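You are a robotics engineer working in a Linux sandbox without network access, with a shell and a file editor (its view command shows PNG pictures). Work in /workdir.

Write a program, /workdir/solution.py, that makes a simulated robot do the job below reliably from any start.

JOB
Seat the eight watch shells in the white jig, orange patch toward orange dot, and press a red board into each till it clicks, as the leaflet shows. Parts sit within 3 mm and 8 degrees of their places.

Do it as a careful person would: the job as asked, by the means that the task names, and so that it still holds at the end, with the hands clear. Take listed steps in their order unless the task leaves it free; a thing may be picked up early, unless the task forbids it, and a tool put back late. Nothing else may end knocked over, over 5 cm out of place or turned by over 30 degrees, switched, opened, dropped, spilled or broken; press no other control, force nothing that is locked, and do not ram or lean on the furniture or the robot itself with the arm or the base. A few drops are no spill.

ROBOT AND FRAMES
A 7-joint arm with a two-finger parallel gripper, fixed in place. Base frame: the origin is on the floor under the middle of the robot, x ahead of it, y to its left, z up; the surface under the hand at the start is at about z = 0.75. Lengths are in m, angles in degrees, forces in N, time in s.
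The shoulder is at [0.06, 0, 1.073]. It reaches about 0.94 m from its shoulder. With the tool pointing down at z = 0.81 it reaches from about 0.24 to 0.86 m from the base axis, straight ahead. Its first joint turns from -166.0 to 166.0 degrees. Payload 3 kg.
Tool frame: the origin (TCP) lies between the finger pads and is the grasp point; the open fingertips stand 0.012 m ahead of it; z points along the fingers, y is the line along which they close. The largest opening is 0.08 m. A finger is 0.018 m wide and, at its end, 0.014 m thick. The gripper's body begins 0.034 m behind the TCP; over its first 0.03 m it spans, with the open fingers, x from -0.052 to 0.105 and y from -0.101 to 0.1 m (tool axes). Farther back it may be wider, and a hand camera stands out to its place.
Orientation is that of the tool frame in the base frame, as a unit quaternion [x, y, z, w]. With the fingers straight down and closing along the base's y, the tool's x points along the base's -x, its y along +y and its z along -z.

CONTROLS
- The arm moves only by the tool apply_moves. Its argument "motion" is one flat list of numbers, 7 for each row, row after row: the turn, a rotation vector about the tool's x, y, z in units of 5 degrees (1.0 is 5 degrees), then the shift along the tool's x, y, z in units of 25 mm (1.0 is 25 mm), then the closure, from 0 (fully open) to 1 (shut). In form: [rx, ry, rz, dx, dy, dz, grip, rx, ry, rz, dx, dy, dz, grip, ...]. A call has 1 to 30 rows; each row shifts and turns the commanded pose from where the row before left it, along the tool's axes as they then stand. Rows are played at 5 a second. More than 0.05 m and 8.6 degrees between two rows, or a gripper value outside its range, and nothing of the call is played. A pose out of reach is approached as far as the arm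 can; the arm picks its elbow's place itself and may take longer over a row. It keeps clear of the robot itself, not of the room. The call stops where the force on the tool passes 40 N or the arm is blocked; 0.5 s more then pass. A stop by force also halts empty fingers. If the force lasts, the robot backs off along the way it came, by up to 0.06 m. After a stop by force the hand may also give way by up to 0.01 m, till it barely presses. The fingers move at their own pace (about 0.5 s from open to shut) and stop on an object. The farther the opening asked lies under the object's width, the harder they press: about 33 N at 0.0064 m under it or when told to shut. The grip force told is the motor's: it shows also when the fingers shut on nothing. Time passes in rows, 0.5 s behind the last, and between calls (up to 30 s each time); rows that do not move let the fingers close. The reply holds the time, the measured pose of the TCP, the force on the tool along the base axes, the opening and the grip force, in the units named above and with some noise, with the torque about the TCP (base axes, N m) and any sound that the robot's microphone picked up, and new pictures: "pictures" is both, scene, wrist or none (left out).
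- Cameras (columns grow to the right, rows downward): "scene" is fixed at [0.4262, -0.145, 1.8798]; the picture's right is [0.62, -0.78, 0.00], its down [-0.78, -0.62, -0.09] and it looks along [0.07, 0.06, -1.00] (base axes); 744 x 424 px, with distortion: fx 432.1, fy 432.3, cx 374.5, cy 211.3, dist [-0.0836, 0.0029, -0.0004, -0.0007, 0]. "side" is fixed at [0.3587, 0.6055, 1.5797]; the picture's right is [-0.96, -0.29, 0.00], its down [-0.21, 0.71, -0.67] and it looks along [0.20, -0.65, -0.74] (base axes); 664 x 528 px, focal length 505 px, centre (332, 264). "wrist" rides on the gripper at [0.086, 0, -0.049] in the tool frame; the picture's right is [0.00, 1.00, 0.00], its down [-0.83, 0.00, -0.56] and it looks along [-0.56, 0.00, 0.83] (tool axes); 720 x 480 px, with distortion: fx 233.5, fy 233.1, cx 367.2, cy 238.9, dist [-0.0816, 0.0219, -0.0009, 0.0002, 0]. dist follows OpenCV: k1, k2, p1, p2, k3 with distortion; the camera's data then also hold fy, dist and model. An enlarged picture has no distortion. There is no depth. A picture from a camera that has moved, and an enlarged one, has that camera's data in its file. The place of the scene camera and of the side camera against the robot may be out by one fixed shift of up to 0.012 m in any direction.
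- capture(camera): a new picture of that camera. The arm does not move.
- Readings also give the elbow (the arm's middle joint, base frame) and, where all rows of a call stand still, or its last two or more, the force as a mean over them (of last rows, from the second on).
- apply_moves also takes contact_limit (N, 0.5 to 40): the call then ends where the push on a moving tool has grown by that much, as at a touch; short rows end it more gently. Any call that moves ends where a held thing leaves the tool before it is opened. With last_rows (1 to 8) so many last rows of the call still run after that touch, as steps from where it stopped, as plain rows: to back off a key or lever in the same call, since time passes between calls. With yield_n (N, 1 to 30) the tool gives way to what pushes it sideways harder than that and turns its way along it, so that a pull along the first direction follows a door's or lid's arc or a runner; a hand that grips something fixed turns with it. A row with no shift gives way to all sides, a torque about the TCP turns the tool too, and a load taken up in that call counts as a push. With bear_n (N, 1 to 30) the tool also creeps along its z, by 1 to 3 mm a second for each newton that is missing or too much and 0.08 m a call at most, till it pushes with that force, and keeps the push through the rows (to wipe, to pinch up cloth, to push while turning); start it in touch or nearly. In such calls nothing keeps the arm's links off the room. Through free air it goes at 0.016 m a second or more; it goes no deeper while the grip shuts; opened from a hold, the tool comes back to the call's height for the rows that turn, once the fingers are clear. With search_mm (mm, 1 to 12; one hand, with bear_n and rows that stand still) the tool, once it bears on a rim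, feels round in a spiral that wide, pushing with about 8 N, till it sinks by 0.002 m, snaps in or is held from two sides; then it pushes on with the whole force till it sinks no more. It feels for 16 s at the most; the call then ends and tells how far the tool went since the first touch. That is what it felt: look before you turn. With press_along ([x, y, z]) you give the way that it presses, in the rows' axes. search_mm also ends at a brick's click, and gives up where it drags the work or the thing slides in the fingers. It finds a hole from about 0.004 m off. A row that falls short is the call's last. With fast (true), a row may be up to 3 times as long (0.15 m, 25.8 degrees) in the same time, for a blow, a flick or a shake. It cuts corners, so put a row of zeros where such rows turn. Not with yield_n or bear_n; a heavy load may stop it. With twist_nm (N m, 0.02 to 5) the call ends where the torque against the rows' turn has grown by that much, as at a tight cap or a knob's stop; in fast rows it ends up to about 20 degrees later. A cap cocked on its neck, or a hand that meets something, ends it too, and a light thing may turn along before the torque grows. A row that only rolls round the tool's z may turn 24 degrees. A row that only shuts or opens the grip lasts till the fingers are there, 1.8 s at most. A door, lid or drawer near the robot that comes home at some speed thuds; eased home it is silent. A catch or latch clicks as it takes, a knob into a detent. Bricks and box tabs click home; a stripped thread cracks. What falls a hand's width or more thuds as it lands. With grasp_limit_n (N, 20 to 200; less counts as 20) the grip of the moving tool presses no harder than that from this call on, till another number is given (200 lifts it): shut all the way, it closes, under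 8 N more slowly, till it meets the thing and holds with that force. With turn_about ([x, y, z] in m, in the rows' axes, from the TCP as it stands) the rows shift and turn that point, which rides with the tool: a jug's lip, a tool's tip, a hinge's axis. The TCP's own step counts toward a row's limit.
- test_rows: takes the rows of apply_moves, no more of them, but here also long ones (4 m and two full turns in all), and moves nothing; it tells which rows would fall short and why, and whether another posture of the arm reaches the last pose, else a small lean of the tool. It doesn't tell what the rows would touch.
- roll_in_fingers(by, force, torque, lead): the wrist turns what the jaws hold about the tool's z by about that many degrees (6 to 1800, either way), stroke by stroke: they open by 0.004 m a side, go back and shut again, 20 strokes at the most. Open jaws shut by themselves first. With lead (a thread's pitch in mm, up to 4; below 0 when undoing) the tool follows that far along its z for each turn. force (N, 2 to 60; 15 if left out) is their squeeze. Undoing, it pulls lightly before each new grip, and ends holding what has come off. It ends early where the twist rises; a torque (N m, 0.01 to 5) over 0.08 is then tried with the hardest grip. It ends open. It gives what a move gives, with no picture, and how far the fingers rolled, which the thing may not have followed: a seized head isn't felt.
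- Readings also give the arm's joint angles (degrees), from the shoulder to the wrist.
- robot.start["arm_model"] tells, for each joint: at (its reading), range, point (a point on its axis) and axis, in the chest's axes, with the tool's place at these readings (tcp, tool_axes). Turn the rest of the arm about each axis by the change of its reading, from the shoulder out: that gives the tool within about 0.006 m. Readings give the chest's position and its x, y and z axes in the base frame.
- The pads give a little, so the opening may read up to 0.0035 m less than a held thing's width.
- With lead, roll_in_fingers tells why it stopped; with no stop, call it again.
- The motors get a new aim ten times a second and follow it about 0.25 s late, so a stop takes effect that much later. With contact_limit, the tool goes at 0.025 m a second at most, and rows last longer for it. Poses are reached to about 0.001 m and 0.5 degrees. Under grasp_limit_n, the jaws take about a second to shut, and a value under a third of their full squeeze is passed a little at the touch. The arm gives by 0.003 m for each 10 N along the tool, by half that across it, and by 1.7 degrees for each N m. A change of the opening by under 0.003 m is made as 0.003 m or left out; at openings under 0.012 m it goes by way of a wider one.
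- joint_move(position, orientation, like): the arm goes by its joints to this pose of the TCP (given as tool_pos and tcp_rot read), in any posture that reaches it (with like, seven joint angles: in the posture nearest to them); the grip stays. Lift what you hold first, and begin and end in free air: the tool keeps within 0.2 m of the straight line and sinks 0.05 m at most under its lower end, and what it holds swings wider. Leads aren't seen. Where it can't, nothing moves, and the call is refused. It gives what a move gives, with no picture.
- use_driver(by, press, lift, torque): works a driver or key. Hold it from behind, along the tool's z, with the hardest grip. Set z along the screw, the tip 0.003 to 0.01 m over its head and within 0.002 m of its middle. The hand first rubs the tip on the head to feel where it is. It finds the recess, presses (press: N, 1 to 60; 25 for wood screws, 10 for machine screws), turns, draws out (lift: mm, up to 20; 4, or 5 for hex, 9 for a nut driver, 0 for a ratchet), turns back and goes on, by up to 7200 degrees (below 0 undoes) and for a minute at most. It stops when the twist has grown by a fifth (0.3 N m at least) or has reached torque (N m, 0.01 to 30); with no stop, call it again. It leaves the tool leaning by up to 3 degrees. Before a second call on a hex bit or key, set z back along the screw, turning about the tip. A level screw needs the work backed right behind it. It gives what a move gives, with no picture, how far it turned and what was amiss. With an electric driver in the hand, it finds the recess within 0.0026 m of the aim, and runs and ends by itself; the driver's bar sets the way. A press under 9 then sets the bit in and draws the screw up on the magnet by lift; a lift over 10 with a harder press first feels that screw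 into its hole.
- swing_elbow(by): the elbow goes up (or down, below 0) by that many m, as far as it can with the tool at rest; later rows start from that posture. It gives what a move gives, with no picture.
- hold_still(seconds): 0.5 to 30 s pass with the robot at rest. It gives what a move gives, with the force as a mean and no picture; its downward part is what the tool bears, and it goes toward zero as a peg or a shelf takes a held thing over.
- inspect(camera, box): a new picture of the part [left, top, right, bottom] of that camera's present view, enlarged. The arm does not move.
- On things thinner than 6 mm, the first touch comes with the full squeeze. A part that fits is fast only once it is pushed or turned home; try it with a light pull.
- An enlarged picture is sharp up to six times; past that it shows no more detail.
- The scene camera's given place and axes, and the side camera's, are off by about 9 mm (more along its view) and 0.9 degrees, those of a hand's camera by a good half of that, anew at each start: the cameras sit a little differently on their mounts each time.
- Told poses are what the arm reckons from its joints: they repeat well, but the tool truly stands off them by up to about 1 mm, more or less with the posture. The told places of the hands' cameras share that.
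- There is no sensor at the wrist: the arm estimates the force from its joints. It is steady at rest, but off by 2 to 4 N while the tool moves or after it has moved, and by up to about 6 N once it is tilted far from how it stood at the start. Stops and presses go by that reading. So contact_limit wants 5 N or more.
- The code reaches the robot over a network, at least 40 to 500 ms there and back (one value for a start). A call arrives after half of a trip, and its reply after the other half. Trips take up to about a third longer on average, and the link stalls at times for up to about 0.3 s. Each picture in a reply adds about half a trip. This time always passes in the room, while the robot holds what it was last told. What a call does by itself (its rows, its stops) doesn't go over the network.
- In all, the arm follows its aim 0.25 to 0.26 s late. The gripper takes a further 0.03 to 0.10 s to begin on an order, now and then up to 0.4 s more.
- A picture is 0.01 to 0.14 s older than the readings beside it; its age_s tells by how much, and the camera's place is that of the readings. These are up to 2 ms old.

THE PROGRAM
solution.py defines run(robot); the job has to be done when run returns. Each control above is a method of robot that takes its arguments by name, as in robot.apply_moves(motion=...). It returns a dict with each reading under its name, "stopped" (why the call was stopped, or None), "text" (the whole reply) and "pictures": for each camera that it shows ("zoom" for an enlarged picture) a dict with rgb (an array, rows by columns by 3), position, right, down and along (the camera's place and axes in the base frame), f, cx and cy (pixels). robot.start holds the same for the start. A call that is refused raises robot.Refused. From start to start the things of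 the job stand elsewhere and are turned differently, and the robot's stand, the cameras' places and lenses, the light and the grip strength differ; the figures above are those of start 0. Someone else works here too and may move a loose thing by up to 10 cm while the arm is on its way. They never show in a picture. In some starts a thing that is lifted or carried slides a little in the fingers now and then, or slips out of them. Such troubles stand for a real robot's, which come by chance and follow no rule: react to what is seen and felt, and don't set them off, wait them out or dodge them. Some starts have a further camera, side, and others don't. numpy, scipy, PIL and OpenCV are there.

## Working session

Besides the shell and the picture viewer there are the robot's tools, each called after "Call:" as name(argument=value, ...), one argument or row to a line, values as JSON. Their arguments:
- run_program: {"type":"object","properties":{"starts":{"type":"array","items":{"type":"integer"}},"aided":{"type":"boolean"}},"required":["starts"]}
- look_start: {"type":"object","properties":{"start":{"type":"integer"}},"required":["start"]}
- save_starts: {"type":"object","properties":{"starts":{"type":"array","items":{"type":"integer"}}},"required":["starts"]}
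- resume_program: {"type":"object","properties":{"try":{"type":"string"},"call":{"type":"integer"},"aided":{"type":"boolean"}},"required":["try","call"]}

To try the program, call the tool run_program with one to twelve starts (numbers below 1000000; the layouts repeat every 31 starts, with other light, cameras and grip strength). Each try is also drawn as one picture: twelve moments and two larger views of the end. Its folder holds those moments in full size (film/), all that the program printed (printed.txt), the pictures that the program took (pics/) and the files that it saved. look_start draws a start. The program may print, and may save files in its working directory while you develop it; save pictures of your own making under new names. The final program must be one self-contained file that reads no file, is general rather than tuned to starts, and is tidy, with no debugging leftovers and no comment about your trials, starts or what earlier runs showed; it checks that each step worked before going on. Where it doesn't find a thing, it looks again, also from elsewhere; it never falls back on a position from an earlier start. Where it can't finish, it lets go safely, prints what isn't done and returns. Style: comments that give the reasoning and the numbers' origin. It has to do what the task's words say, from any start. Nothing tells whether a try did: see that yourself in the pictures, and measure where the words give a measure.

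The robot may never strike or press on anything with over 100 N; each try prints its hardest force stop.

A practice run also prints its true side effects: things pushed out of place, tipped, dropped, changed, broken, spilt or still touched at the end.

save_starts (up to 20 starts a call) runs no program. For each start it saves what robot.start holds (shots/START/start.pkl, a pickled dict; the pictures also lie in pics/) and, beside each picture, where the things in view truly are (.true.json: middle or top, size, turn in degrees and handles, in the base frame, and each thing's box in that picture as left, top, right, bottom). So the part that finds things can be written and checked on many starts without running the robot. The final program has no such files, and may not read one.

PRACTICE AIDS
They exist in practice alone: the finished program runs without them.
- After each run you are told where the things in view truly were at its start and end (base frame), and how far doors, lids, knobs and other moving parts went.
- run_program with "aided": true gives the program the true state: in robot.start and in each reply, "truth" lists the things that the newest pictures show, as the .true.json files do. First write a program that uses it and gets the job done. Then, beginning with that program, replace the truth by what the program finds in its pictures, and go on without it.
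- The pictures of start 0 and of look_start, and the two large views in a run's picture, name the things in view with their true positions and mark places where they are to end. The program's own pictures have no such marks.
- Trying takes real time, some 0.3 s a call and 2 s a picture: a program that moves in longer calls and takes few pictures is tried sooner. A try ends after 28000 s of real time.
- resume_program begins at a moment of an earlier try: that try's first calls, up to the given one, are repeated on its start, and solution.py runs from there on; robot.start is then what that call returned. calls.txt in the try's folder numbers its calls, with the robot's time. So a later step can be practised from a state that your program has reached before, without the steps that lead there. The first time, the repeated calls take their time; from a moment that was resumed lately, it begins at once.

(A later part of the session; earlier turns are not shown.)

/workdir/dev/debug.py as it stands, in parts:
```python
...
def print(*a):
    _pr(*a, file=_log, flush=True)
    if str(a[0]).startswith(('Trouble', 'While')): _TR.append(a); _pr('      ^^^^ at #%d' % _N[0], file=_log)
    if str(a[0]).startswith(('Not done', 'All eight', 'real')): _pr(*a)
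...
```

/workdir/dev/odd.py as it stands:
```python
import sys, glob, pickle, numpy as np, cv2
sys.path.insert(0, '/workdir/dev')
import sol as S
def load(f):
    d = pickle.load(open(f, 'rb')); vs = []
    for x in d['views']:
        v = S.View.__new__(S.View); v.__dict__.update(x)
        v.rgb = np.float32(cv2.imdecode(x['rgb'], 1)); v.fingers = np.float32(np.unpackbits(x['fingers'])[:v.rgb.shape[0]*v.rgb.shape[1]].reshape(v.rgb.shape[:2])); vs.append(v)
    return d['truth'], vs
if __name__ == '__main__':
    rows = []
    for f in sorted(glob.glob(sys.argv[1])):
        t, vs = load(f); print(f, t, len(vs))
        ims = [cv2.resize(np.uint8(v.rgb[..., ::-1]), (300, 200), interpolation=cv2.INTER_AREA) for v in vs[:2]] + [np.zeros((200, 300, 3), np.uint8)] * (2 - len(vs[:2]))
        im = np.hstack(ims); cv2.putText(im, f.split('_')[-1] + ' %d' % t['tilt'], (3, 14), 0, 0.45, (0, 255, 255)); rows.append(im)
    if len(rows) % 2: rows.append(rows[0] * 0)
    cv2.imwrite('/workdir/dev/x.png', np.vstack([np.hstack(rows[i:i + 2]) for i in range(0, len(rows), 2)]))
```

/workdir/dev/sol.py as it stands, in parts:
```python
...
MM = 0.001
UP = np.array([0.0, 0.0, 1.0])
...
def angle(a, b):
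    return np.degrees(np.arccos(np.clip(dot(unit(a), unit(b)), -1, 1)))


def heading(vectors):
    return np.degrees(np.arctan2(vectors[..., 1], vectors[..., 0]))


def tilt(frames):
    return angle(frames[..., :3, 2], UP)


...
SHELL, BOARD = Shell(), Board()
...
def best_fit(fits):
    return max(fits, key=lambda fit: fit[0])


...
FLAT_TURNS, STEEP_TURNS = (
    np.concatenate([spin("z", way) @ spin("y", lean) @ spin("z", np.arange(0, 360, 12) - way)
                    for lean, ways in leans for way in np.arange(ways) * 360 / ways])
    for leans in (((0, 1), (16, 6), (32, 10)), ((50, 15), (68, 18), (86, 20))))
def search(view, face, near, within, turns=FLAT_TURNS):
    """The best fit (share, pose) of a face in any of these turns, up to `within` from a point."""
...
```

```bash
cd /workdir && cat dev/debug.py; echo -----; cat dev/t6.py; echo -----; cat dev/t11.py; echo ----; sed -n 1,20p dev/ed9.py; diff -r src src_042 | head -150
```

```text
# ======== practice-only logging ========
import time as _time, traceback as _tb, pickle as _pk
np.set_printoptions(suppress=True, linewidth=200)
_J = []
_calls = open('readings.txt', 'w')
_pr, _log, _TR = print, open('log.txt', 'w'), []
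def print(*a):
    _pr(*a, file=_log, flush=True)
    if str(a[0]).startswith(('Trouble', 'While')): _TR.append(a); _pr('      ^^^^ at #%d' % _N[0], file=_log)
    if str(a[0]).startswith(('Not done', 'All eight', 'real')): _pr(*a)
def _t(): return '%6.1f' % _J[0].arm.reading['time_s'] if _J else ''
def _p(T): return 'None' if T is None else '%s yaw %.1f tilt %.1f' % ((T[:3,3]*1000).round(1), heading(T[:3,0]), tilt(T))
_N = [0]
def _wrap(cls, name, after=None, before=None):
    f = getattr(cls, name) if isinstance(cls, type) else cls[name]
    def g(*a, **k):
        if before: print(_t(), '#%d' % _N[0], name, '>', before(*a, **k))
        r = f(*a, **k)
        if after:
            s = after(r, *a, **k)
            if s is not None: print(_t(), '#%d' % _N[0], '  ', name, s)
        return r
    if isinstance(cls, type): setattr(cls, name, g)
    else: cls[name] = g
_S = [0]
_rf = refine
def refine(*a, **k):
    r = _rf(*a, **k); _S[0] = max(_S[0], r[0]); return r
def _share():
    s = _S[0]; _S[0] = 0; return 'share %.2f' % s
_wrap(Job, '__init__', lambda r, s, robot: _J.append(s))
_wrap(Job, 'fill', before=lambda s, k, n: '======== %s %d' % (k.name, n))
_wrap(Job, 'look_at', lambda r, s, k, p, **kw: '%s near %s: %s %s' % (k.name, p.round(3), _p(r), _share()))
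_wrap(Job, 'look_again', lambda r, s, k, g, *a: '%s: %s %s | vs guess %s' % (k.name, _p(r), _share(), '' if r is None else _p(inv(g) @ r)))
_wrap(Job, 'pick', lambda r, s, *a: 'held %s w %.1f joints %s' % (_p(inv(s.load.pose) @ DOWN), s.arm.opening*1000, s.arm.reading['joint angles']))
_wrap(Job, 'set_aside', lambda r, s, *a: _p(r.pose), before=lambda s, *a: 'ASIDE')
_wrap(Job, 'find_seat', lambda r, s, k, n: 'vs nest ' + _p(inv(s.jig @ NESTS[n]) @ r) + str(s.arm.reading['joint angles']))
_wrap(Job, 'note', lambda r, s, k, f: None if r is None or r.nest is None else 'IN NEST %d %s %s' % (r.nest, k.name, _p(inv(s.jig @ NESTS[r.nest]) @ f)))
def _sv(r, s):
    h = s.heights(); cv2.imwrite('map%d.png' % s.surveys, np.uint8(np.clip((h - s.terrain.table) * 7000 + 30, 0, 255))[::-1])
    _pk.dump(dict(jig=s.jig, corr=s.arm.correction, heights=cv2.imencode('.png', np.uint16(s.terrain.heights*10000))[1], parts=[(p.kind.name, p.pose, p.nest) for p in s.parts]), open('survey%d.pkl' % s.surveys, 'wb'))
    return 'SURVEY blue %s leaflet %s parts %s' % ([_p(b) for b in s.terrain.blue], None if s.terrain.leaflet is None else s.terrain.leaflet[:2].round(3).tolist(), Counter(p.kind.name for p in s.parts))
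_wrap(Job, 'survey', _sv)
_wrap(Arm, 'feel', lambda r, s, g, *a, **k: 'left %s F %s %s' % (((s.tool[:3,3]-g[:3,3])*1000).round(1), s.reading['ft_force'], s.reading['stopped'] or ''))
def _fo(r, s, poses, pressing=False, **k):
    R = s.reading
    if R['stopped'] or R.get('heard'): return 'stopped=%s heard=%s F %s at %s j %s' % (R['stopped'], R.get('heard'), R['ft_force'], R['tool_pos'], R['joint angles'])
_wrap(Arm, 'follow', _fo)
_wrap(globals(), 'spot_jig', lambda r, v: _p(r))
def _cal(r, views, jig):
    out = 'corr %s %s jig %s' % (Rotation.from_matrix(r[0][:3,:3]).as_rotvec(degrees=True).round(2), (r[0][:3,3]*1000).round(2), _p(r[1]))
    for v in views:
        d = measure_dots(v, r[1]); m = dot_misses(v, r[1], d).reshape(-1, 2)
        out += '\n      %d dots' % len(d) + ('' if not d else ' mean %s sd %s' % (m.mean(0).round(2), m.std(0).round(2)))
    return out
_wrap(globals(), 'calibrate', _cal)
class _R:
    def __init__(s, r): s.r = r; s.start = r.start; s.Refused = r.Refused
    def __getattr__(s, n):
        def f(**k):
            r = getattr(s.r, n)(**k); _N[0] += 1
            _pr(_N[0], n, len(k.get('motion', [])) // 7, *[r.get(q) for q in ('tool_pos', 'tcp_rot', 'ft_force', 'gripper_width', 'gripper_force', 'joint angles', 'stopped')], file=_calls, flush=True)
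            return r
        return f
_run = run
def run(robot):
    t = _time.time(); c = _time.process_time()
    _run(_R(robot)); print('real', round(_time.time() - t), 'cpu', round(_time.process_time() - c), 'troubles', len(_TR))
-----
_wo = ways_out
def ways_out(L):
    r = _wo(L)
    if r: print('@@', _t(), 'WEDGED', _p(L), 'n', (L[:2,2]*57).round(1), [[(f.round().tolist(), t.round().tolist(), round(l*1000)) for f, t, l in w] for w in r[:2]])
    return r
_ea = Arm.ease
def _ease(s, f, t, l):
    a, n = s.tool, _N[0]; _ea(s, f, t, l); R = _J[0].jig[:3, :3]
    print('@@', _t(), 'ease', (f @ R).round(), (t @ R).round(), 'calls', _N[0] - n, 'went', ((s.tool - a)[:3, 3] @ R / MM).round(1), 'turn %.0f' % apart(a, s.tool)[1], 'w %.1f' % (s.opening / MM), 'grip', s.reading['gripper_force'])
Arm.ease = _ease
_wrap(Job, 'slide', lambda r, s, b: '@@ SLID %s -> %s' % (_p(b.pose), _p(r.pose)))
-----
_fah = Job.fits_as_held
def _fits(s, nest, slack=0):
    r = _fah(s, nest, slack)
    if not r:
        kind = s.load.kind
        tool = NESTS[nest] @ shift(z=kind.seat_z) @ inv(s.load.pose)
        print('@@', _t(), 'NOFIT nest', nest, kind.name, 'slack', slack, 'axis %.1f tilt %.1f cam %.1f' % (abs(angle(tool[:3, 1], np.array(kind.grips[0][0])) - 90), tilt(tool), angle(tool[:3, 0], UP)),
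              'strain', strain(s.jig @ tool).round(), np.round(posture(s.jig @ tool), 2))
    return r
Job.fits_as_held = _fits
_fol = Arm.follow
def _follow(s, poses, *a, **k):
    r = _fol(s, poses, *a, **k)
    if 'out of reach' in s.reading['text']: print('@@', _t(), '#%d' % _N[0], 'REACH goal', _p(poses[-1] @ DOWN), np.round(posture(poses[-1]), 3), [l for l in s.reading['text'].split('\n') if 'reach' in l or 'joint' in l])
    return r
Arm.follow = _follow
----
def sub(path, old, new):
    s = open(path).read(); assert s.count(old) == 1, (path, old, s.count(old)); open(path, 'w').write(s.replace(old, new))
A, B, C, D = ('src/%s.py' % n for n in ('a_vision', 'b_arm', 'c_place', 'd_job'))

# --- the seat decides the grip
sub(A, '''    of it. side_cost: for the camera on its +y side, which the last joint can't bring to a
    board's seat. body: points on its hull. seat_z: its height over the nest's floor.''',
'''    of it. body: points on its hull. seat_z: its height over the nest's floor.''')
sub(A, 'play, pitch, side_cost, seat_z = 3 * MM, 0, 0, 0.0', 'play, pitch, seat_z = 3 * MM, 0, 0.0')
sub(A, 'play, pitch, side_cost = 4.5 * MM, 12, 30', 'play, pitch = 4.5 * MM, 12')
sub(C, 'grip.cost += cost + kind.side_cost * (square[1, 0] > 0)', 'grip.cost += cost')

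sub(B, '''def lean_and_yaw(tool):''', '''def handy(tool):
    """A pose to look from, drawn toward the shoulder and turned as far as the arm needs."""
    inward = unit((SHOULDER - tool[:3, 3]) * (1, 1, 0))
    pulls, turns = np.array(list(product(np.arange(0, 0.3, 0.01), range(-40, 41, 10)))).T
    tools = pose(spin("z", turns)[:, :3, :3] @ tool[:3, :3], tool[:3, 3] + np.outer(pulls, inward))
    return tools[np.argmin(strain(tools) + 300 * pulls + abs(turns))]


diff -r src/a_vision.py src_042/a_vision.py
184,185c184
< RED, NOT_RED, ORANGE = (1, -1, 0), (-1, 1, 0), (1, 0, -1)
< BRIGHT, BLACK = (0.6, 0.4, 0), (0.3, -0.7, -0.6)
---
> RED, NOT_RED, ORANGE, BRIGHT = (1, -1, 0), (-1, 1, 0), (1, 0, -1), (0.6, 0.4, 0)
211,215c210,218
< class Face:
<     """One side of a part as pictures show it, in a frame whose z points out of it.
< 
<     edges: what is fitted. mark: a patch of colour that leads the search, as its place, its
<     tint, the least of that tint for its brightness, and its radius.
---
> class Kind:
>     """A sort of part. Its frame lies in the middle of its underside, with the jig's axes
>     when it is seated.
> 
>     edges: what is fitted in pictures. mark: a patch of colour (place, tint, radius) that
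>     leads the search. handle: points of what the pads take; grip_at: its middle, which is to
>     lie grip_depth ahead of the TCP. grips: closing axis, width and cost, the one that it is
>     put in with first. play: the gap at each open finger. pitch: the hand's, for the best view
>     of it. body: points on its hull. seat_z: its height over the nest's floor.
218,223d220
<     def __init__(self, edges, mark):
<         self.edges, self.mark = np.array(edges), mark
< 
<     def hidden(self, points, normals, eye):
<         return np.zeros(len(points), bool)
< 
237,251d233
< class Kind(Face):
<     """A sort of part, and its upper side. Its frame lies in the middle of its underside, with
<     the jig's axes when it is seated.
< 
<     underside: in that frame turned over about x. handle: points of what the pads take;
<     grip_at: its middle, which is to lie grip_depth ahead of the TCP. grips: closing axis, width
<     and cost, the one that it is put in with first. play: the gap at each open finger. pitch:
<     the hand's, for the best view of it. body: points on its hull. seat_z: its height over the
<     nest's floor. hinge: where it is held to be turned over, or hinge_shifts aside from there.
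<     """
< 
<     def __init__(self):
<         super().__init__(self.edges, self.mark)
< 
< 
260,265c242
<     mark = np.array([-8.0, 0, 3.5]) * MM, ORANGE, 0.12, 3 * MM
<     underside = Face(  # Glare changes all but its outline, whose corners are rounded by 6.5 mm.
<         polygon_edges([(np.copysign(12.5, c) + 6.5 * c, np.copysign(9.5, s) + 6.5 * s)
<                        for turn in np.radians(np.arange(7.5, 360, 15))
<                        for c, s in [(np.cos(turn), np.sin(turn))]], -1.2, -6.3, BLACK, BOLD),
<         (np.array([0, 0, -3]) * MM, BLACK, -0.85, 9 * MM))
---
>     mark = np.array([-8.0, 0, 3.5]) * MM, ORANGE, 3 * MM
272d248
<     hinge, hinge_shifts = np.array([0, 0, 4.6]) * MM, (-11 * MM, 0, 11 * MM)
301,310c277
<     mark = np.array([1.0, 1.5, 1.0]) * MM, RED, 0.12, 9 * MM
<     underside = Face(
<         polygon_edges([(-15.83, -8.0), (-11.0, -12.83), (15.83, -12.83), (15.83, 12.83),
<                        (-15.83, 12.83)], 0, -0.5, RED, OUTLINE, 1.2)
<         + [row for piece in ((-0.72, 2.52, 11.4, 5.15), (-10.57, 4.08, 4.55, 7.2),  # Label, can
<                              (5.6, -5.2, 7.6, 7.25), (9.45, 7.65, 6.4, 2.95))       # and chips.
<            for row in box_edges(*piece, 0, 0, NOT_RED, BOLD, 1.1)]
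<         + [row for x, y, radius in ((-9.18, -4.14, 2.1), (-2.46, -4.14, 2.1), (-13.2, 10.2, 1.46))
<            for row in disc_edges(x, y, radius, 0, NOT_RED, 12)],                    # Gold pads.
<         (np.zeros(3), RED, 0.12, 9 * MM))
---
>     mark = np.array([1.0, 1.5, 1.0]) * MM, RED, 9 * MM
321c288
<     play, pitch, hinge, hinge_shifts = 4.5 * MM, 12, battery[:3, 3], (0,)
---
>     play, pitch = 4.5 * MM, 12
344c311
< def refine(view, face, frame, reaches=(2.5, 1.5, 1.1, 0.6, 0.45, 0.45)):
---
> def refine(view, kind, frame, reaches=(2.5, 1.5, 1.1, 0.6, 0.45, 0.45)):
350c317
<         points, normals, tints = face.seen_edges(eye, rough=reach > 1)
---
>         points, normals, tints = kind.seen_edges(eye, rough=reach > 1)
392,397c359,362
< # Turns to try in a search: every 12 degrees about a face's normal, which leans by so much in
< # so many ways. Only a part that has fallen lies steeply.
< FLAT_TURNS, STEEP_TURNS = (
<     np.concatenate([spin("z", way) @ spin("y", lean) @ spin("z", np.arange(0, 360, 12) - way)
<                     for lean, ways in leans for way in np.arange(ways) * 360 / ways])
<     for leans in (((0, 1), (16, 6), (32, 10)), ((50, 15), (68, 18), (86, 20))))
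---
> # Turns to try in a search: every 12 degrees about the vertical, level and tilted all round.
> SEARCH_TURNS = np.concatenate(
>     [spin("z", way) @ spin("y", lean) @ spin("z", np.arange(0, 360, 12) - way)
>      for lean, ways in ((0, 1), (16, 6), (32, 10)) for way in np.arange(ways) * 360 / ways])
400,403c365,367
< def search(view, face, near, within, turns=FLAT_TURNS):
<     """The best fit (share, pose) of a face in any of these turns, up to `within` from a point."""
<     place, tint, least, radius = face.mark
<     turns = turns[angle(turns[:, :3, 2], view.pose[:3, 3] - near) < 78]  # Others are seen edge-on.
---
> def search(view, kind, near, within):
>     """The best fit (share, pose) of a part in any turn, up to `within` from a point."""
>     place, tint, radius = kind.mark
407c371
<     glow = np.clip(small @ np.float32(tint) / (small.mean(axis=2) + 20) - least, 0, 0.25)
---
>     glow = np.clip(small @ np.float32(tint) / (small.mean(axis=2) + 20) - 0.12, 0, 0.25)
413c377
<     points, normals, tints = (a[::2] for a in face.seen_edges(UP, rough=True))
---
>     points, normals, tints = (a[::2] for a in kind.seen_edges(UP, rough=True))
418c382
<         frames = shift(*anchor) @ turns @ shift(*-place)
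---
>         frames = shift(*anchor) @ SEARCH_TURNS @ shift(*-place)
431c395
<             fits.append(refine(view, face, shift(*move) @ frames[index]))
---
>             fits.append(refine(view, kind, shift(*move) @ frames[index]))
441,442c405,406
<         fits += [refine(view, face, frame @ nudge([*turn, 0, 0, 0])) for turn in (0 * UP, mirror)]
<         fits.append(refine(view, face, best_fit(fits)[1]))  # The distance settles slowest.
---
>         fits += [refine(view, kind, frame @ nudge([*turn, 0, 0, 0])) for turn in (0 * UP, mirror)]
>         fits.append(refine(view, kind, best_fit(fits)[1]))  # The distance settles slowest.
444,454d407
< 
< 
< def search_fallen(views, kind, near, within):
<     """The pose of a part that lies steeply or upside down, or None. A steep one is up to 20 mm
<     higher than a flat one. The underside comes last, since a shell's outline is alike on both."""
<     for face, turns, flip in ((kind, STEEP_TURNS, 0), (kind.underside, FLAT_TURNS, 180)):
<         share, frame = best_fit(search(view, face, near + rise * MM * UP, within, turns)
<                                 for view in views for rise in (0, 8, 16, -8))
<         if share > (FAIR_FIT + GOOD_FIT) / 2:  # Among so many turns, chance fits are better too.
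<             return frame @ spin("x", flip)
<     return None
```

```bash
cd /workdir && cat src/a_vision.py src/b_arm.py src/c_place.py src/d_job.py > dev/sol.py && python3 dev/odd.py 'runs/044_*/odd*.pkl'; grep -h DROP runs/044_*/log.txt | awk '$7>30'; cat runs/041_start357/printed.txt; tail -30 runs/041_start357/log.txt
```

```text
runs/044_start1/odd1.pkl {'name': 'red watch board', 'centre': [0.799, -0.164, 0.769], 'size': [0.047, 0.041, 0.021], 'yaw': 130.0, 'tilt': 43, 'foot_top_z': [0.744, 0.794]} 2
runs/044_start1/odd2.pkl {'name': 'red watch board', 'centre': [0.549, -0.088, 0.782], 'size': [0.047, 0.041, 0.021], 'yaw': -77.0, 'tilt': 64, 'foot_top_z': [0.754, 0.81]} 4
runs/044_start1/odd3.pkl {'name': 'red watch board', 'centre': [0.568, -0.029, 0.782], 'size': [0.047, 0.041, 0.021], 'yaw': 62.0, 'tilt': 55, 'foot_top_z': [0.757, 0.808]} 4
runs/044_start1/odd4.pkl {'name': 'red watch board', 'centre': [0.581, -0.143, 0.751], 'size': [0.047, 0.041, 0.021], 'yaw': -45.0, 'tilt': 156, 'foot_top_z': [0.731, 0.771]} 4
runs/044_start1/odd5.pkl {'name': 'red watch board', 'centre': [0.556, -0.142, 0.753], 'size': [0.047, 0.041, 0.021], 'yaw': 72.0, 'tilt': 156, 'foot_top_z': [0.731, 0.775]} 4
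runs/044_start1/odd6.pkl {'name': 'red watch board', 'centre': [0.539, -0.129, 0.751], 'size': [0.047, 0.041, 0.021], 'yaw': 54.0, 'tilt': 155, 'foot_top_z': [0.73, 0.773]} 4
runs/044_start2/odd1.pkl {'name': 'red watch board', 'centre': [0.601, -0.008, 0.782], 'size': [0.047, 0.041, 0.021], 'yaw': -157.0, 'tilt': 75, 'foot_top_z': [0.755, 0.809]} 4
runs/044_start2/odd2.pkl {'name': 'bare watch shell', 'centre': [0.68, 0.067, 0.769], 'size': [0.039, 0.033, 0.009], 'yaw': 88.0, 'tilt': 173, 'foot_top_z': [0.762, 0.777]} 4
runs/044_start2/odd3.pkl {'name': 'red watch board', 'centre': [0.566, -0.103, 0.77], 'size': [0.047, 0.041, 0.021], 'yaw': -129.0, 'tilt': 55, 'foot_top_z': [0.743, 0.797]} 4
runs/044_start2/odd4.pkl {'name': 'bare watch shell', 'centre': [0.632, 0.251, 0.766], 'size': [0.039, 0.033, 0.009], 'yaw': -72.0, 'tilt': 44, 'foot_top_z': [0.75, 0.783]} 4
runs/044_start2/odd5.pkl {'name': 'bare watch shell', 'centre': [0.562, 0.297, 0.759], 'size': [0.039, 0.033, 0.009], 'yaw': 44.0, 'tilt': 180, 'foot_top_z': [0.754, 0.763]} 4
@@ DROP board h 53 tilt 43 moved 33 at [217. 188.   7.] foot [0.744, 0.794]
@@ DROP board h 53 tilt 33 moved 43 at [ 149. -118.    3.] foot [0.74, 0.791]
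@@ DROP board h 57 tilt 64 moved 31 at [141. -62.  20.] foot [0.754, 0.81]
@@ DROP board h 55 tilt 55 moved 29 at [ 82. -42.  20.] foot [0.757, 0.808]
@@ DROP board h 60 tilt 156 moved 67 at [196. -30. -11.] foot [0.731, 0.771]
@@ DROP board h 55 tilt 156 moved 51 at [195. -55.  -9.] foot [0.731, 0.775]
@@ DROP board h 66 tilt 155 moved 62 at [182. -72. -11.] foot [0.73, 0.773]
@@ DROP board h 71 tilt 75 moved 36 at [ 62. -59.  20.] foot [0.755, 0.809]
@@ DROP board h 55 tilt 33 moved 65 at [169. -58.   3.] foot [0.739, 0.791]
@@ DROP shell h 68 tilt 173 moved 47 at [-13.  20.   7.] foot [0.762, 0.777]
@@ DROP board h 51 tilt 55 moved 7 at [157. -94.   8.] foot [0.743, 0.797]
@@ DROP shell h 52 tilt 44 moved 21 at [-197.  -28.    4.] foot [0.75, 0.783]
@@ DROP shell h 50 tilt 180 moved 52 at [-243.  -98.   -3.] foot [0.754, 0.763]
Traceback (most recent call last):
  File "solution.py", line 1652, in run
    _run(_R(robot)); print('real', round(_time.time() - t), 'cpu', round(_time.process_time() - c), 'troubles', len(_TR))
    ~~~~^^^^^^^^^^^
  File "solution.py", line 1578, in run
    left = Job(robot).work()
  File "solution.py", line 1568, in work
    self.fill(*step)
    ~~~~~~~~~^^^^^^^
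  File "solution.py", line 1602, in g
    r = f(*a, **k)
  File "solution.py", line 1513, in fill
    self.pick(choice, self.grip_costs_at(kind, nest, detour))
    ~~~~~~~~~^^^^^^^^^^^^^^^^^^^^^^^^^^^^^^^^^^^^^^^^^^^^^^^^
  File "solution.py", line 1604, in g
    s = after(r, *a, **k)
TypeError: <lambda>() takes 3 positional arguments but 4 were given
 119.9 #65    feel left [ 0.3 -0.3  0.7] F [0.4, -0.8, 0.9] 
 124.0 #67    feel left [0.2 0.4 0.1] F [1.6, -1.1, -0.6] 
 125.2 #68    pick held [28.3 -0.4 24.4] yaw -86.9 tilt 18.4 w 2.8 joints [8.9, 39.5, -1.6, 100.2, -11.3, 48.7, -51.0]
 125.2 #69    look_again board: [710.1  50.  778. ] yaw 150.8 tilt 15.8 share 0.77 | vs guess [-0.8 -0.4  0.4] yaw 0.5 tilt 1.2
 125.2 #69 set_aside > ASIDE
 127.2 #70    follow stopped=stopped in row 6: the held thing left the tool; the commanded pose is now the measured one heard=None F [1.8, -0.1, 1.9] at [0.6617, 0.0702, 0.8327] j [11.1, 33.0, -3.4, 107.4, -5.2, 48.4, -32.0]
Trouble: stopped in row 6: the held thing left the tool; the commanded pose is now the measured one.
      ^^^^ at #70
 128.6 #71 fill > ======== shell 0
 151.8 #82    look_at board near [ 0.468 -0.157  0.756]: [ 461.9 -158.7  762. ] yaw -7.3 tilt 0.2 share 0.83
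 155.5 #85    look_at board near [ 0.536 -0.225  0.756]: [ 535.7 -228.2  762.2] yaw 114.2 tilt 21.5 share 0.81
 159.5 #88    look_at board near [ 0.602 -0.291  0.756]: [ 602.5 -286.5  758.5] yaw -117.1 tilt 16.1 share 0.88
 162.9 #90    look_at board near [ 0.732 -0.213  0.756]: [ 737.5 -211.6  750.4] yaw 151.3 tilt 0.3 share 0.81
 165.5 #92    look_at board near [ 0.826 -0.258  0.756]: [ 832.4 -256.3  750.4] yaw -92.0 tilt 0.4 share 0.86
 168.4 #94    look_at board near [ 0.758 -0.335  0.756]: [ 765.1 -338.3  749.5] yaw 104.5 tilt 0.2 share 0.83
 173.1 #96    look_at board near [ 0.686 -0.035  0.756]: [687.7 -39.4 750. ] yaw 16.2 tilt 0.2 share 0.79
 181.8 #100    look_at board near [0.728 0.091 0.756]: None share 0.33
 190.0 #104    look_at shell near [0.708 0.099 0.756]: None share 0.40
 195.8 #106    look_at shell near [0.563 0.479 0.756]: [562.1 478.7 753.8] yaw 117.5 tilt 0.2 share 1.00
 198.3 #108    look_at shell near [0.511 0.457 0.756]: [510.9 456.1 753.7] yaw -68.4 tilt 0.4 share 0.99
 200.9 #110    look_at shell near [0.459 0.435 0.756]: [459.7 433.4 753.7] yaw -65.8 tilt 0.3 share 0.99
 203.5 #112    look_at shell near [0.429 0.503 0.756]: [429.7 501.3 753.8] yaw -58.8 tilt 0.3 share 0.99
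 206.0 #114    look_at shell near [0.481 0.525 0.756]: [481.2 523.9 753.6] yaw 103.2 tilt 0.3 share 0.99
 208.6 #116    look_at shell near [0.533 0.549 0.756]: [532.  546.4 753.9] yaw -77.0 tilt 0.3 share 0.97
 211.2 #118    look_at shell near [0.585 0.571 0.756]: [583.4 569.1 753.8] yaw -67.7 tilt 0.3 share 0.99
 213.7 #120    look_at shell near [0.615 0.503 0.756]: [613.1 501.4 753.7] yaw -56.6 tilt 0.3 share 1.00
 213.7 #120    survey SURVEY blue ['[520.5 495.9 749.6] yaw 25.3 tilt 0.0', '[ 572.1 -198.2  749.6] yaw 179.7 tilt 0.0'] leaflet [[0.806, 0.359, 0.75], [0.791, -0.07, 0.75]] parts Counter({'shell': 8, 'board': 7})
 223.2 #124    look_again shell: [531.8 546.2 753.6] yaw -76.9 tilt 0.1 share 1.00 | vs guess [ 0.2 -0.2 -0.3] yaw 0.1 tilt 0.3
 228.8 #127    feel left [0.5 0.3 0.5] F [-0.4, 0.0, 2.2] 
 232.1 #129    feel left [ 0.6 -0.2  1.2] F [-1.7, -1.0, -0.2] 
```

View /workdir/dev/x.png

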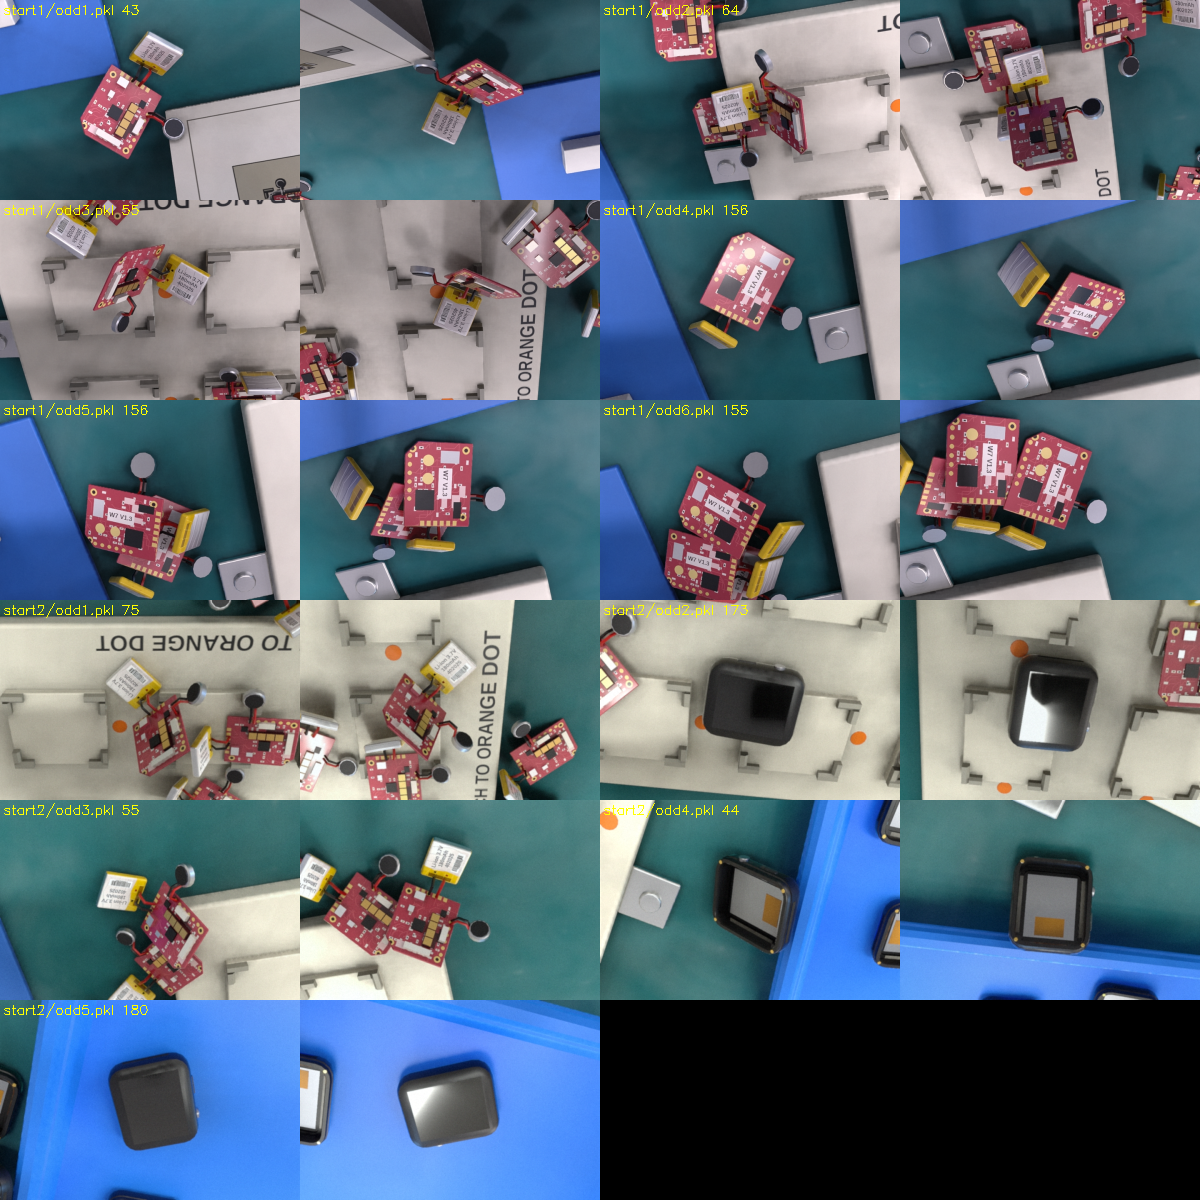

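```bash
cd /workdir && cat > dev/of.py <<'EOF'
import sys, time; sys.path.insert(0, '/workdir/dev')
from odd import *
from sol import *
np.set_printoptions(suppress=True, precision=0)
def P(v, s, f): return '%.2f' % s + ('' if f is None else ' %s y%.0f t%.0f v%.0f' % (f[:3, 3] * 1000, heading(f[:3, 0]), tilt(f), angle(f[:3, 2], (v.pose - f)[:3, 3])))
for f in sorted(glob.glob(sys.argv[1])):
    t, vs = load(f); kind = BOARD if 'board' in t['name'] else SHELL
    near = np.r_[t['centre'][:2], 0.756 if t['centre'][2] < 0.775 else 0.772]
    print(f[5:], kind.name, t['centre'], t['yaw'], t['tilt']); t0 = time.process_time()
    for v in vs:
        print('    flat', P(v, *search(v, kind, near, 0.025)), '| steep', P(v, *best_fit(search(v, kind, near + r * MM * UP, 0.025, STEEP_TURNS) for r in (0, 8, 16, -8))),
          '| under', P(v, *best_fit(search(v, kind.underside, near + r * MM * UP, 0.025) for r in (0, 8, 16, -8))))
    print('    cpu %.0f' % (time.process_time() - t0))
EOF
(OMP_NUM_THREADS=1 python3 dev/of.py 'runs/044_start1/odd*.pkl' > /tmp/o1.txt &  OMP_NUM_THREADS=1 python3 dev/of.py 'runs/044_start2/odd*.pkl' > /tmp/o2.txt; wait); cat /tmp/o1.txt /tmp/o2.txt
echo; grep -h "look_at .*None" runs/04[02]_*/log.txt runs/039_*/log.txt runs/037*/log.txt 2>/dev/null | wc -l; ls -d runs/04[02]_*/log.txt runs/039_*/log.txt runs/037*/log.txt 2>/dev/null | wc -l
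```

```text
044_start1/odd1.pkl board [0.799, -0.164, 0.769] 130.0 43
    flat 0.81 [ 803. -178.  765.] y130 t43 v17 | steep 0.81 [ 803. -178.  765.] y130 t43 v17 | under 0.35 [ 802. -178.  775.] y139 t16 v43
    flat 0.81 [ 802. -179.  764.] y130 t43 v66 | steep 0.82 [ 803. -179.  765.] y130 t43 v66 | under 0.37 [ 800. -178.  761.] y128 t41 v64
    cpu 6
044_start1/odd2.pkl board [0.549, -0.088, 0.782] -77.0 64
    flat 0.82 [ 520. -112.  759.] y176 t26 v16 | steep 0.84 [ 519. -112.  759.] y176 t26 v16 | under 0.40 [ 516. -109.  767.] y-5 t40 v22
    flat 0.79 [556. -74. 785.] y-77 t63 v29 | steep 0.79 [556. -74. 785.] y-77 t64 v29 | under 0.35 [557. -66. 777.] y-88 t8 v32
    flat 0.60 [ 568. -103.  762.] y91 t1 v22 | steep 0.79 [557. -76. 785.] y-77 t64 v60 | under 0.37 [ 524. -112.  766.] y176 t29 v63
    flat 0.84 [ 520. -112.  759.] y175 t25 v51 | steep 0.53 [ 569. -102.  762.] y91 t1 v32 | under 0.36 [ 521. -109.  764.] y175 t24 v51
    cpu 24
044_start1/odd3.pkl board [0.568, -0.029, 0.782] 62.0 55
    flat 0.21 [559. -32. 783.] y-31 t24 v23 | steep 0.78 [556. -37. 782.] y62 t55 v67 | under 0.34 [532. -43. 763.] y130 t42 v49
    flat 0.25 [538. -34. 774.] y-58 t31 v60 | steep 0.84 [522. -39. 762.] y-47 t0 v28 | under 0.28 [530. -42. 776.] y156 t32 v55
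    flat 0.28 [561. -31. 768.] y10 t34 v64 | steep 0.80 [555. -37. 782.] y62 t55 v46 | under 0.31 [551. -38. 778.] y15 t32 v67
    flat 0.37 [557. -37. 779.] y56 t69 v38 | steep 0.79 [556. -38. 782.] y62 t56 v25 | under 0.33 [555. -48. 773.] y-18 t30 v10
    cpu 19
044_start1/odd4.pkl board [0.581, -0.143, 0.751] -45.0 156
    flat 0.37 [ 568. -141.  758.] y-45 t25 v15 | steep 0.36 [ 569. -141.  758.] y-45 t25 v15 | under 0.92 [ 568. -140.  759.] y-45 t25 v16
    flat 0.27 [ 570. -135.  746.] y-14 t64 v40 | steep 0.38 [ 567. -139.  755.] y-143 t92 v72 | under 0.89 [ 568. -140.  758.] y-45 t24 v47
    flat 0.32 [ 564. -139.  751.] y138 t30 v57 | steep 0.38 [ 568. -144.  751.] y-42 t36 v53 | under 0.94 [ 568. -141.  758.] y-45 t24 v52
    flat 0.33 [ 569. -141.  757.] y-45 t24 v27 | steep 0.33 [ 569. -141.  757.] y-45 t24 v26 | under 0.93 [ 569. -141.  758.] y-45 t24 v26
    cpu 12
044_start1/odd5.pkl board [0.556, -0.142, 0.753] 72.0 156
    flat 0.29 [ 562. -155.  753.] y68 t33 v13 | steep 0.34 [ 555. -162.  760.] y101 t70 v62 | under 0.92 [ 558. -154.  761.] y72 t23 v26
    flat 0.27 [ 557. -160.  762.] y-108 t32 v55 | steep 0.34 [ 568. -146.  748.] y-107 t47 v74 | under 0.85 [ 558. -155.  762.] y72 t25 v15
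    flat 0.24 [ 557. -155.  755.] y-87 t16 v31 | steep 0.77 [ 580. -139.  776.] y-74 t84 v72 | under 0.86 [ 557. -155.  761.] y72 t24 v47
    flat 0.27 [ 563. -154.  756.] y-26 t38 v67 | steep 0.54 [ 586. -156.  754.] y66 t45 v61 | under 0.91 [ 558. -155.  761.] y72 t24 v51
    cpu 19
044_start1/odd6.pkl board [0.539, -0.129, 0.751] 54.0 155
    flat 0.24 [ 544. -126.  756.] y161 t32 v60 | steep 0.47 [ 524. -135.  775.] y144 t45 v69 | under 0.28 [ 544. -145.  758.] y-30 t33 v62
    flat 0.24 [ 578. -141.  756.] y50 t35 v55 | steep 0.61 [ 577. -140.  750.] y169 t92 v64 | under 0.26 [ 565. -140.  755.] y-13 t28 v28
    flat 0.22 [ 537. -132.  758.] y78 t35 v61 | steep 0.31 [ 534. -129.  755.] y-162 t48 v76 | under 0.79 [ 558. -157.  761.] y70 t24 v44
    flat 0.47 [ 558. -157.  760.] y74 t31 v61 | steep 0.31 [ 553. -144.  773.] y-69 t87 v75 | under 0.89 [ 537. -142.  758.] y54 t25 v53
    cpu 31
044_start2/odd1.pkl board [0.601, -0.008, 0.782] -157.0 75
    flat 0.45 [626.  -2. 772.] y-176 t34 v68 | steep 0.80 [617.  -5. 785.] y-156 t75 v51 | under 0.37 [626.  -3. 775.] y16 t28 v48
    flat 0.26 [615.   1. 773.] y-105 t35 v57 | steep 0.69 [616.  -4. 785.] y-157 t75 v53 | under 0.42 [625.  35. 785.] y-83 t50 v25
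    flat 0.33 [572.  25. 778.] y-67 t94 v59 | steep 0.27 [615.  27. 765.] y-100 t84 v65 | under 0.30 [572.  27. 788.] y16 t30 v68
    flat 0.16 [608.  -8. 776.] y134 t22 v45 | steep 0.30 [611.   1. 792.] y-71 t89 v63 | under 0.24 [614.  -5. 782.] y-47 t42 v62
    cpu 25
044_start2/odd2.pkl shell [0.68, 0.067, 0.769] 88.0 173
    flat 0.27 [695.  35. 758.] y-95 t61 v31 | steep 0.30 [694.  37. 770.] y-72 t49 v59 | under 0.90 [680.  67. 772.] y-92 t10 v18
    flat 0.25 [695.  39. 761.] y-70 t28 v45 | steep 0.36 [701.  58. 749.] y54 t45 v59 | under 0.46 [677.  64. 768.] y3 t23 v42
    flat 0.28 [693.  38. 755.] y-104 t39 v60 | steep 0.32 [702.  50. 760.] y41 t70 v65 | under 0.88 [680.  67. 775.] y-92 t7 v34
    flat 0.25 [706.  47. 749.] y-13 t23 v46 | steep 0.36 [703.  45. 747.] y-25 t41 v60 | under 0.88 [680.  67. 772.] y88 t5 v28
    cpu 11
044_start2/odd3.pkl board [0.566, -0.103, 0.77] -129.0 55
    flat 0.41 [598. -99. 768.] y-36 t33 v55 | steep 0.49 [596. -94. 752.] y-161 t49 v69 | under 0.34 [ 602. -100.  764.] y-42 t32 v47
    flat 0.20 [588. -96. 757.] y70 t19 v40 | steep 0.59 [588. -92. 749.] y-70 t65 v68 | under 0.34 [ 596. -101.  775.] y-72 t28 v47
    flat 0.22 [567. -96. 755.] y144 t34 v10 | steep 0.41 [596. -95. 770.] y-37 t51 v66 | under 0.33 [594. -98. 755.] y51 t15 v27
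    flat 0.59 [ 603. -100.  762.] y-41 t32 v58 | steep 0.54 [580. -95. 772.] y-130 t54 v76 | under 0.30 [ 576. -103.  757.] y-51 t34 v60
    cpu 24
044_start2/odd4.pkl shell [0.632, 0.251, 0.766] -72.0 44
    flat 0.99 [631. 255. 764.] y-71 t44 v44 | steep 0.99 [631. 255. 764.] y-71 t44 v44 | under 0.70 [632. 249. 774.] y-77 t39 v45
    flat 0.94 [631. 254. 764.] y-72 t44 v17 | steep 0.94 [631. 254. 764.] y-72 t44 v18 | under 0.68 [631. 252. 771.] y105 t52 v25
    flat 0.91 [631. 254. 764.] y-72 t44 v53 | steep 0.93 [631. 254. 764.] y-72 t44 v53 | under 0.60 [618. 238. 744.] y19 t37 v59
    flat 0.00 | steep 0.00 | under 0.66 [639. 241. 743.] y15 t16 v43
    cpu 9
044_start2/odd5.pkl shell [0.562, 0.297, 0.759] 44.0 180
    flat 0.00 | steep 0.00 | under 0.87 [562. 298. 763.] y-136 t2 v25
    flat 0.00 | steep 0.00 | under 0.96 [562. 298. 762.] y44 t4 v23
    flat 0.00 | steep 0.00 | under 0.90 [561. 297. 759.] y43 t8 v18
    flat 0.00 | steep 0.00 | under 0.92 [562. 298. 761.] y44 t4 v22
    cpu 2

7
10
```

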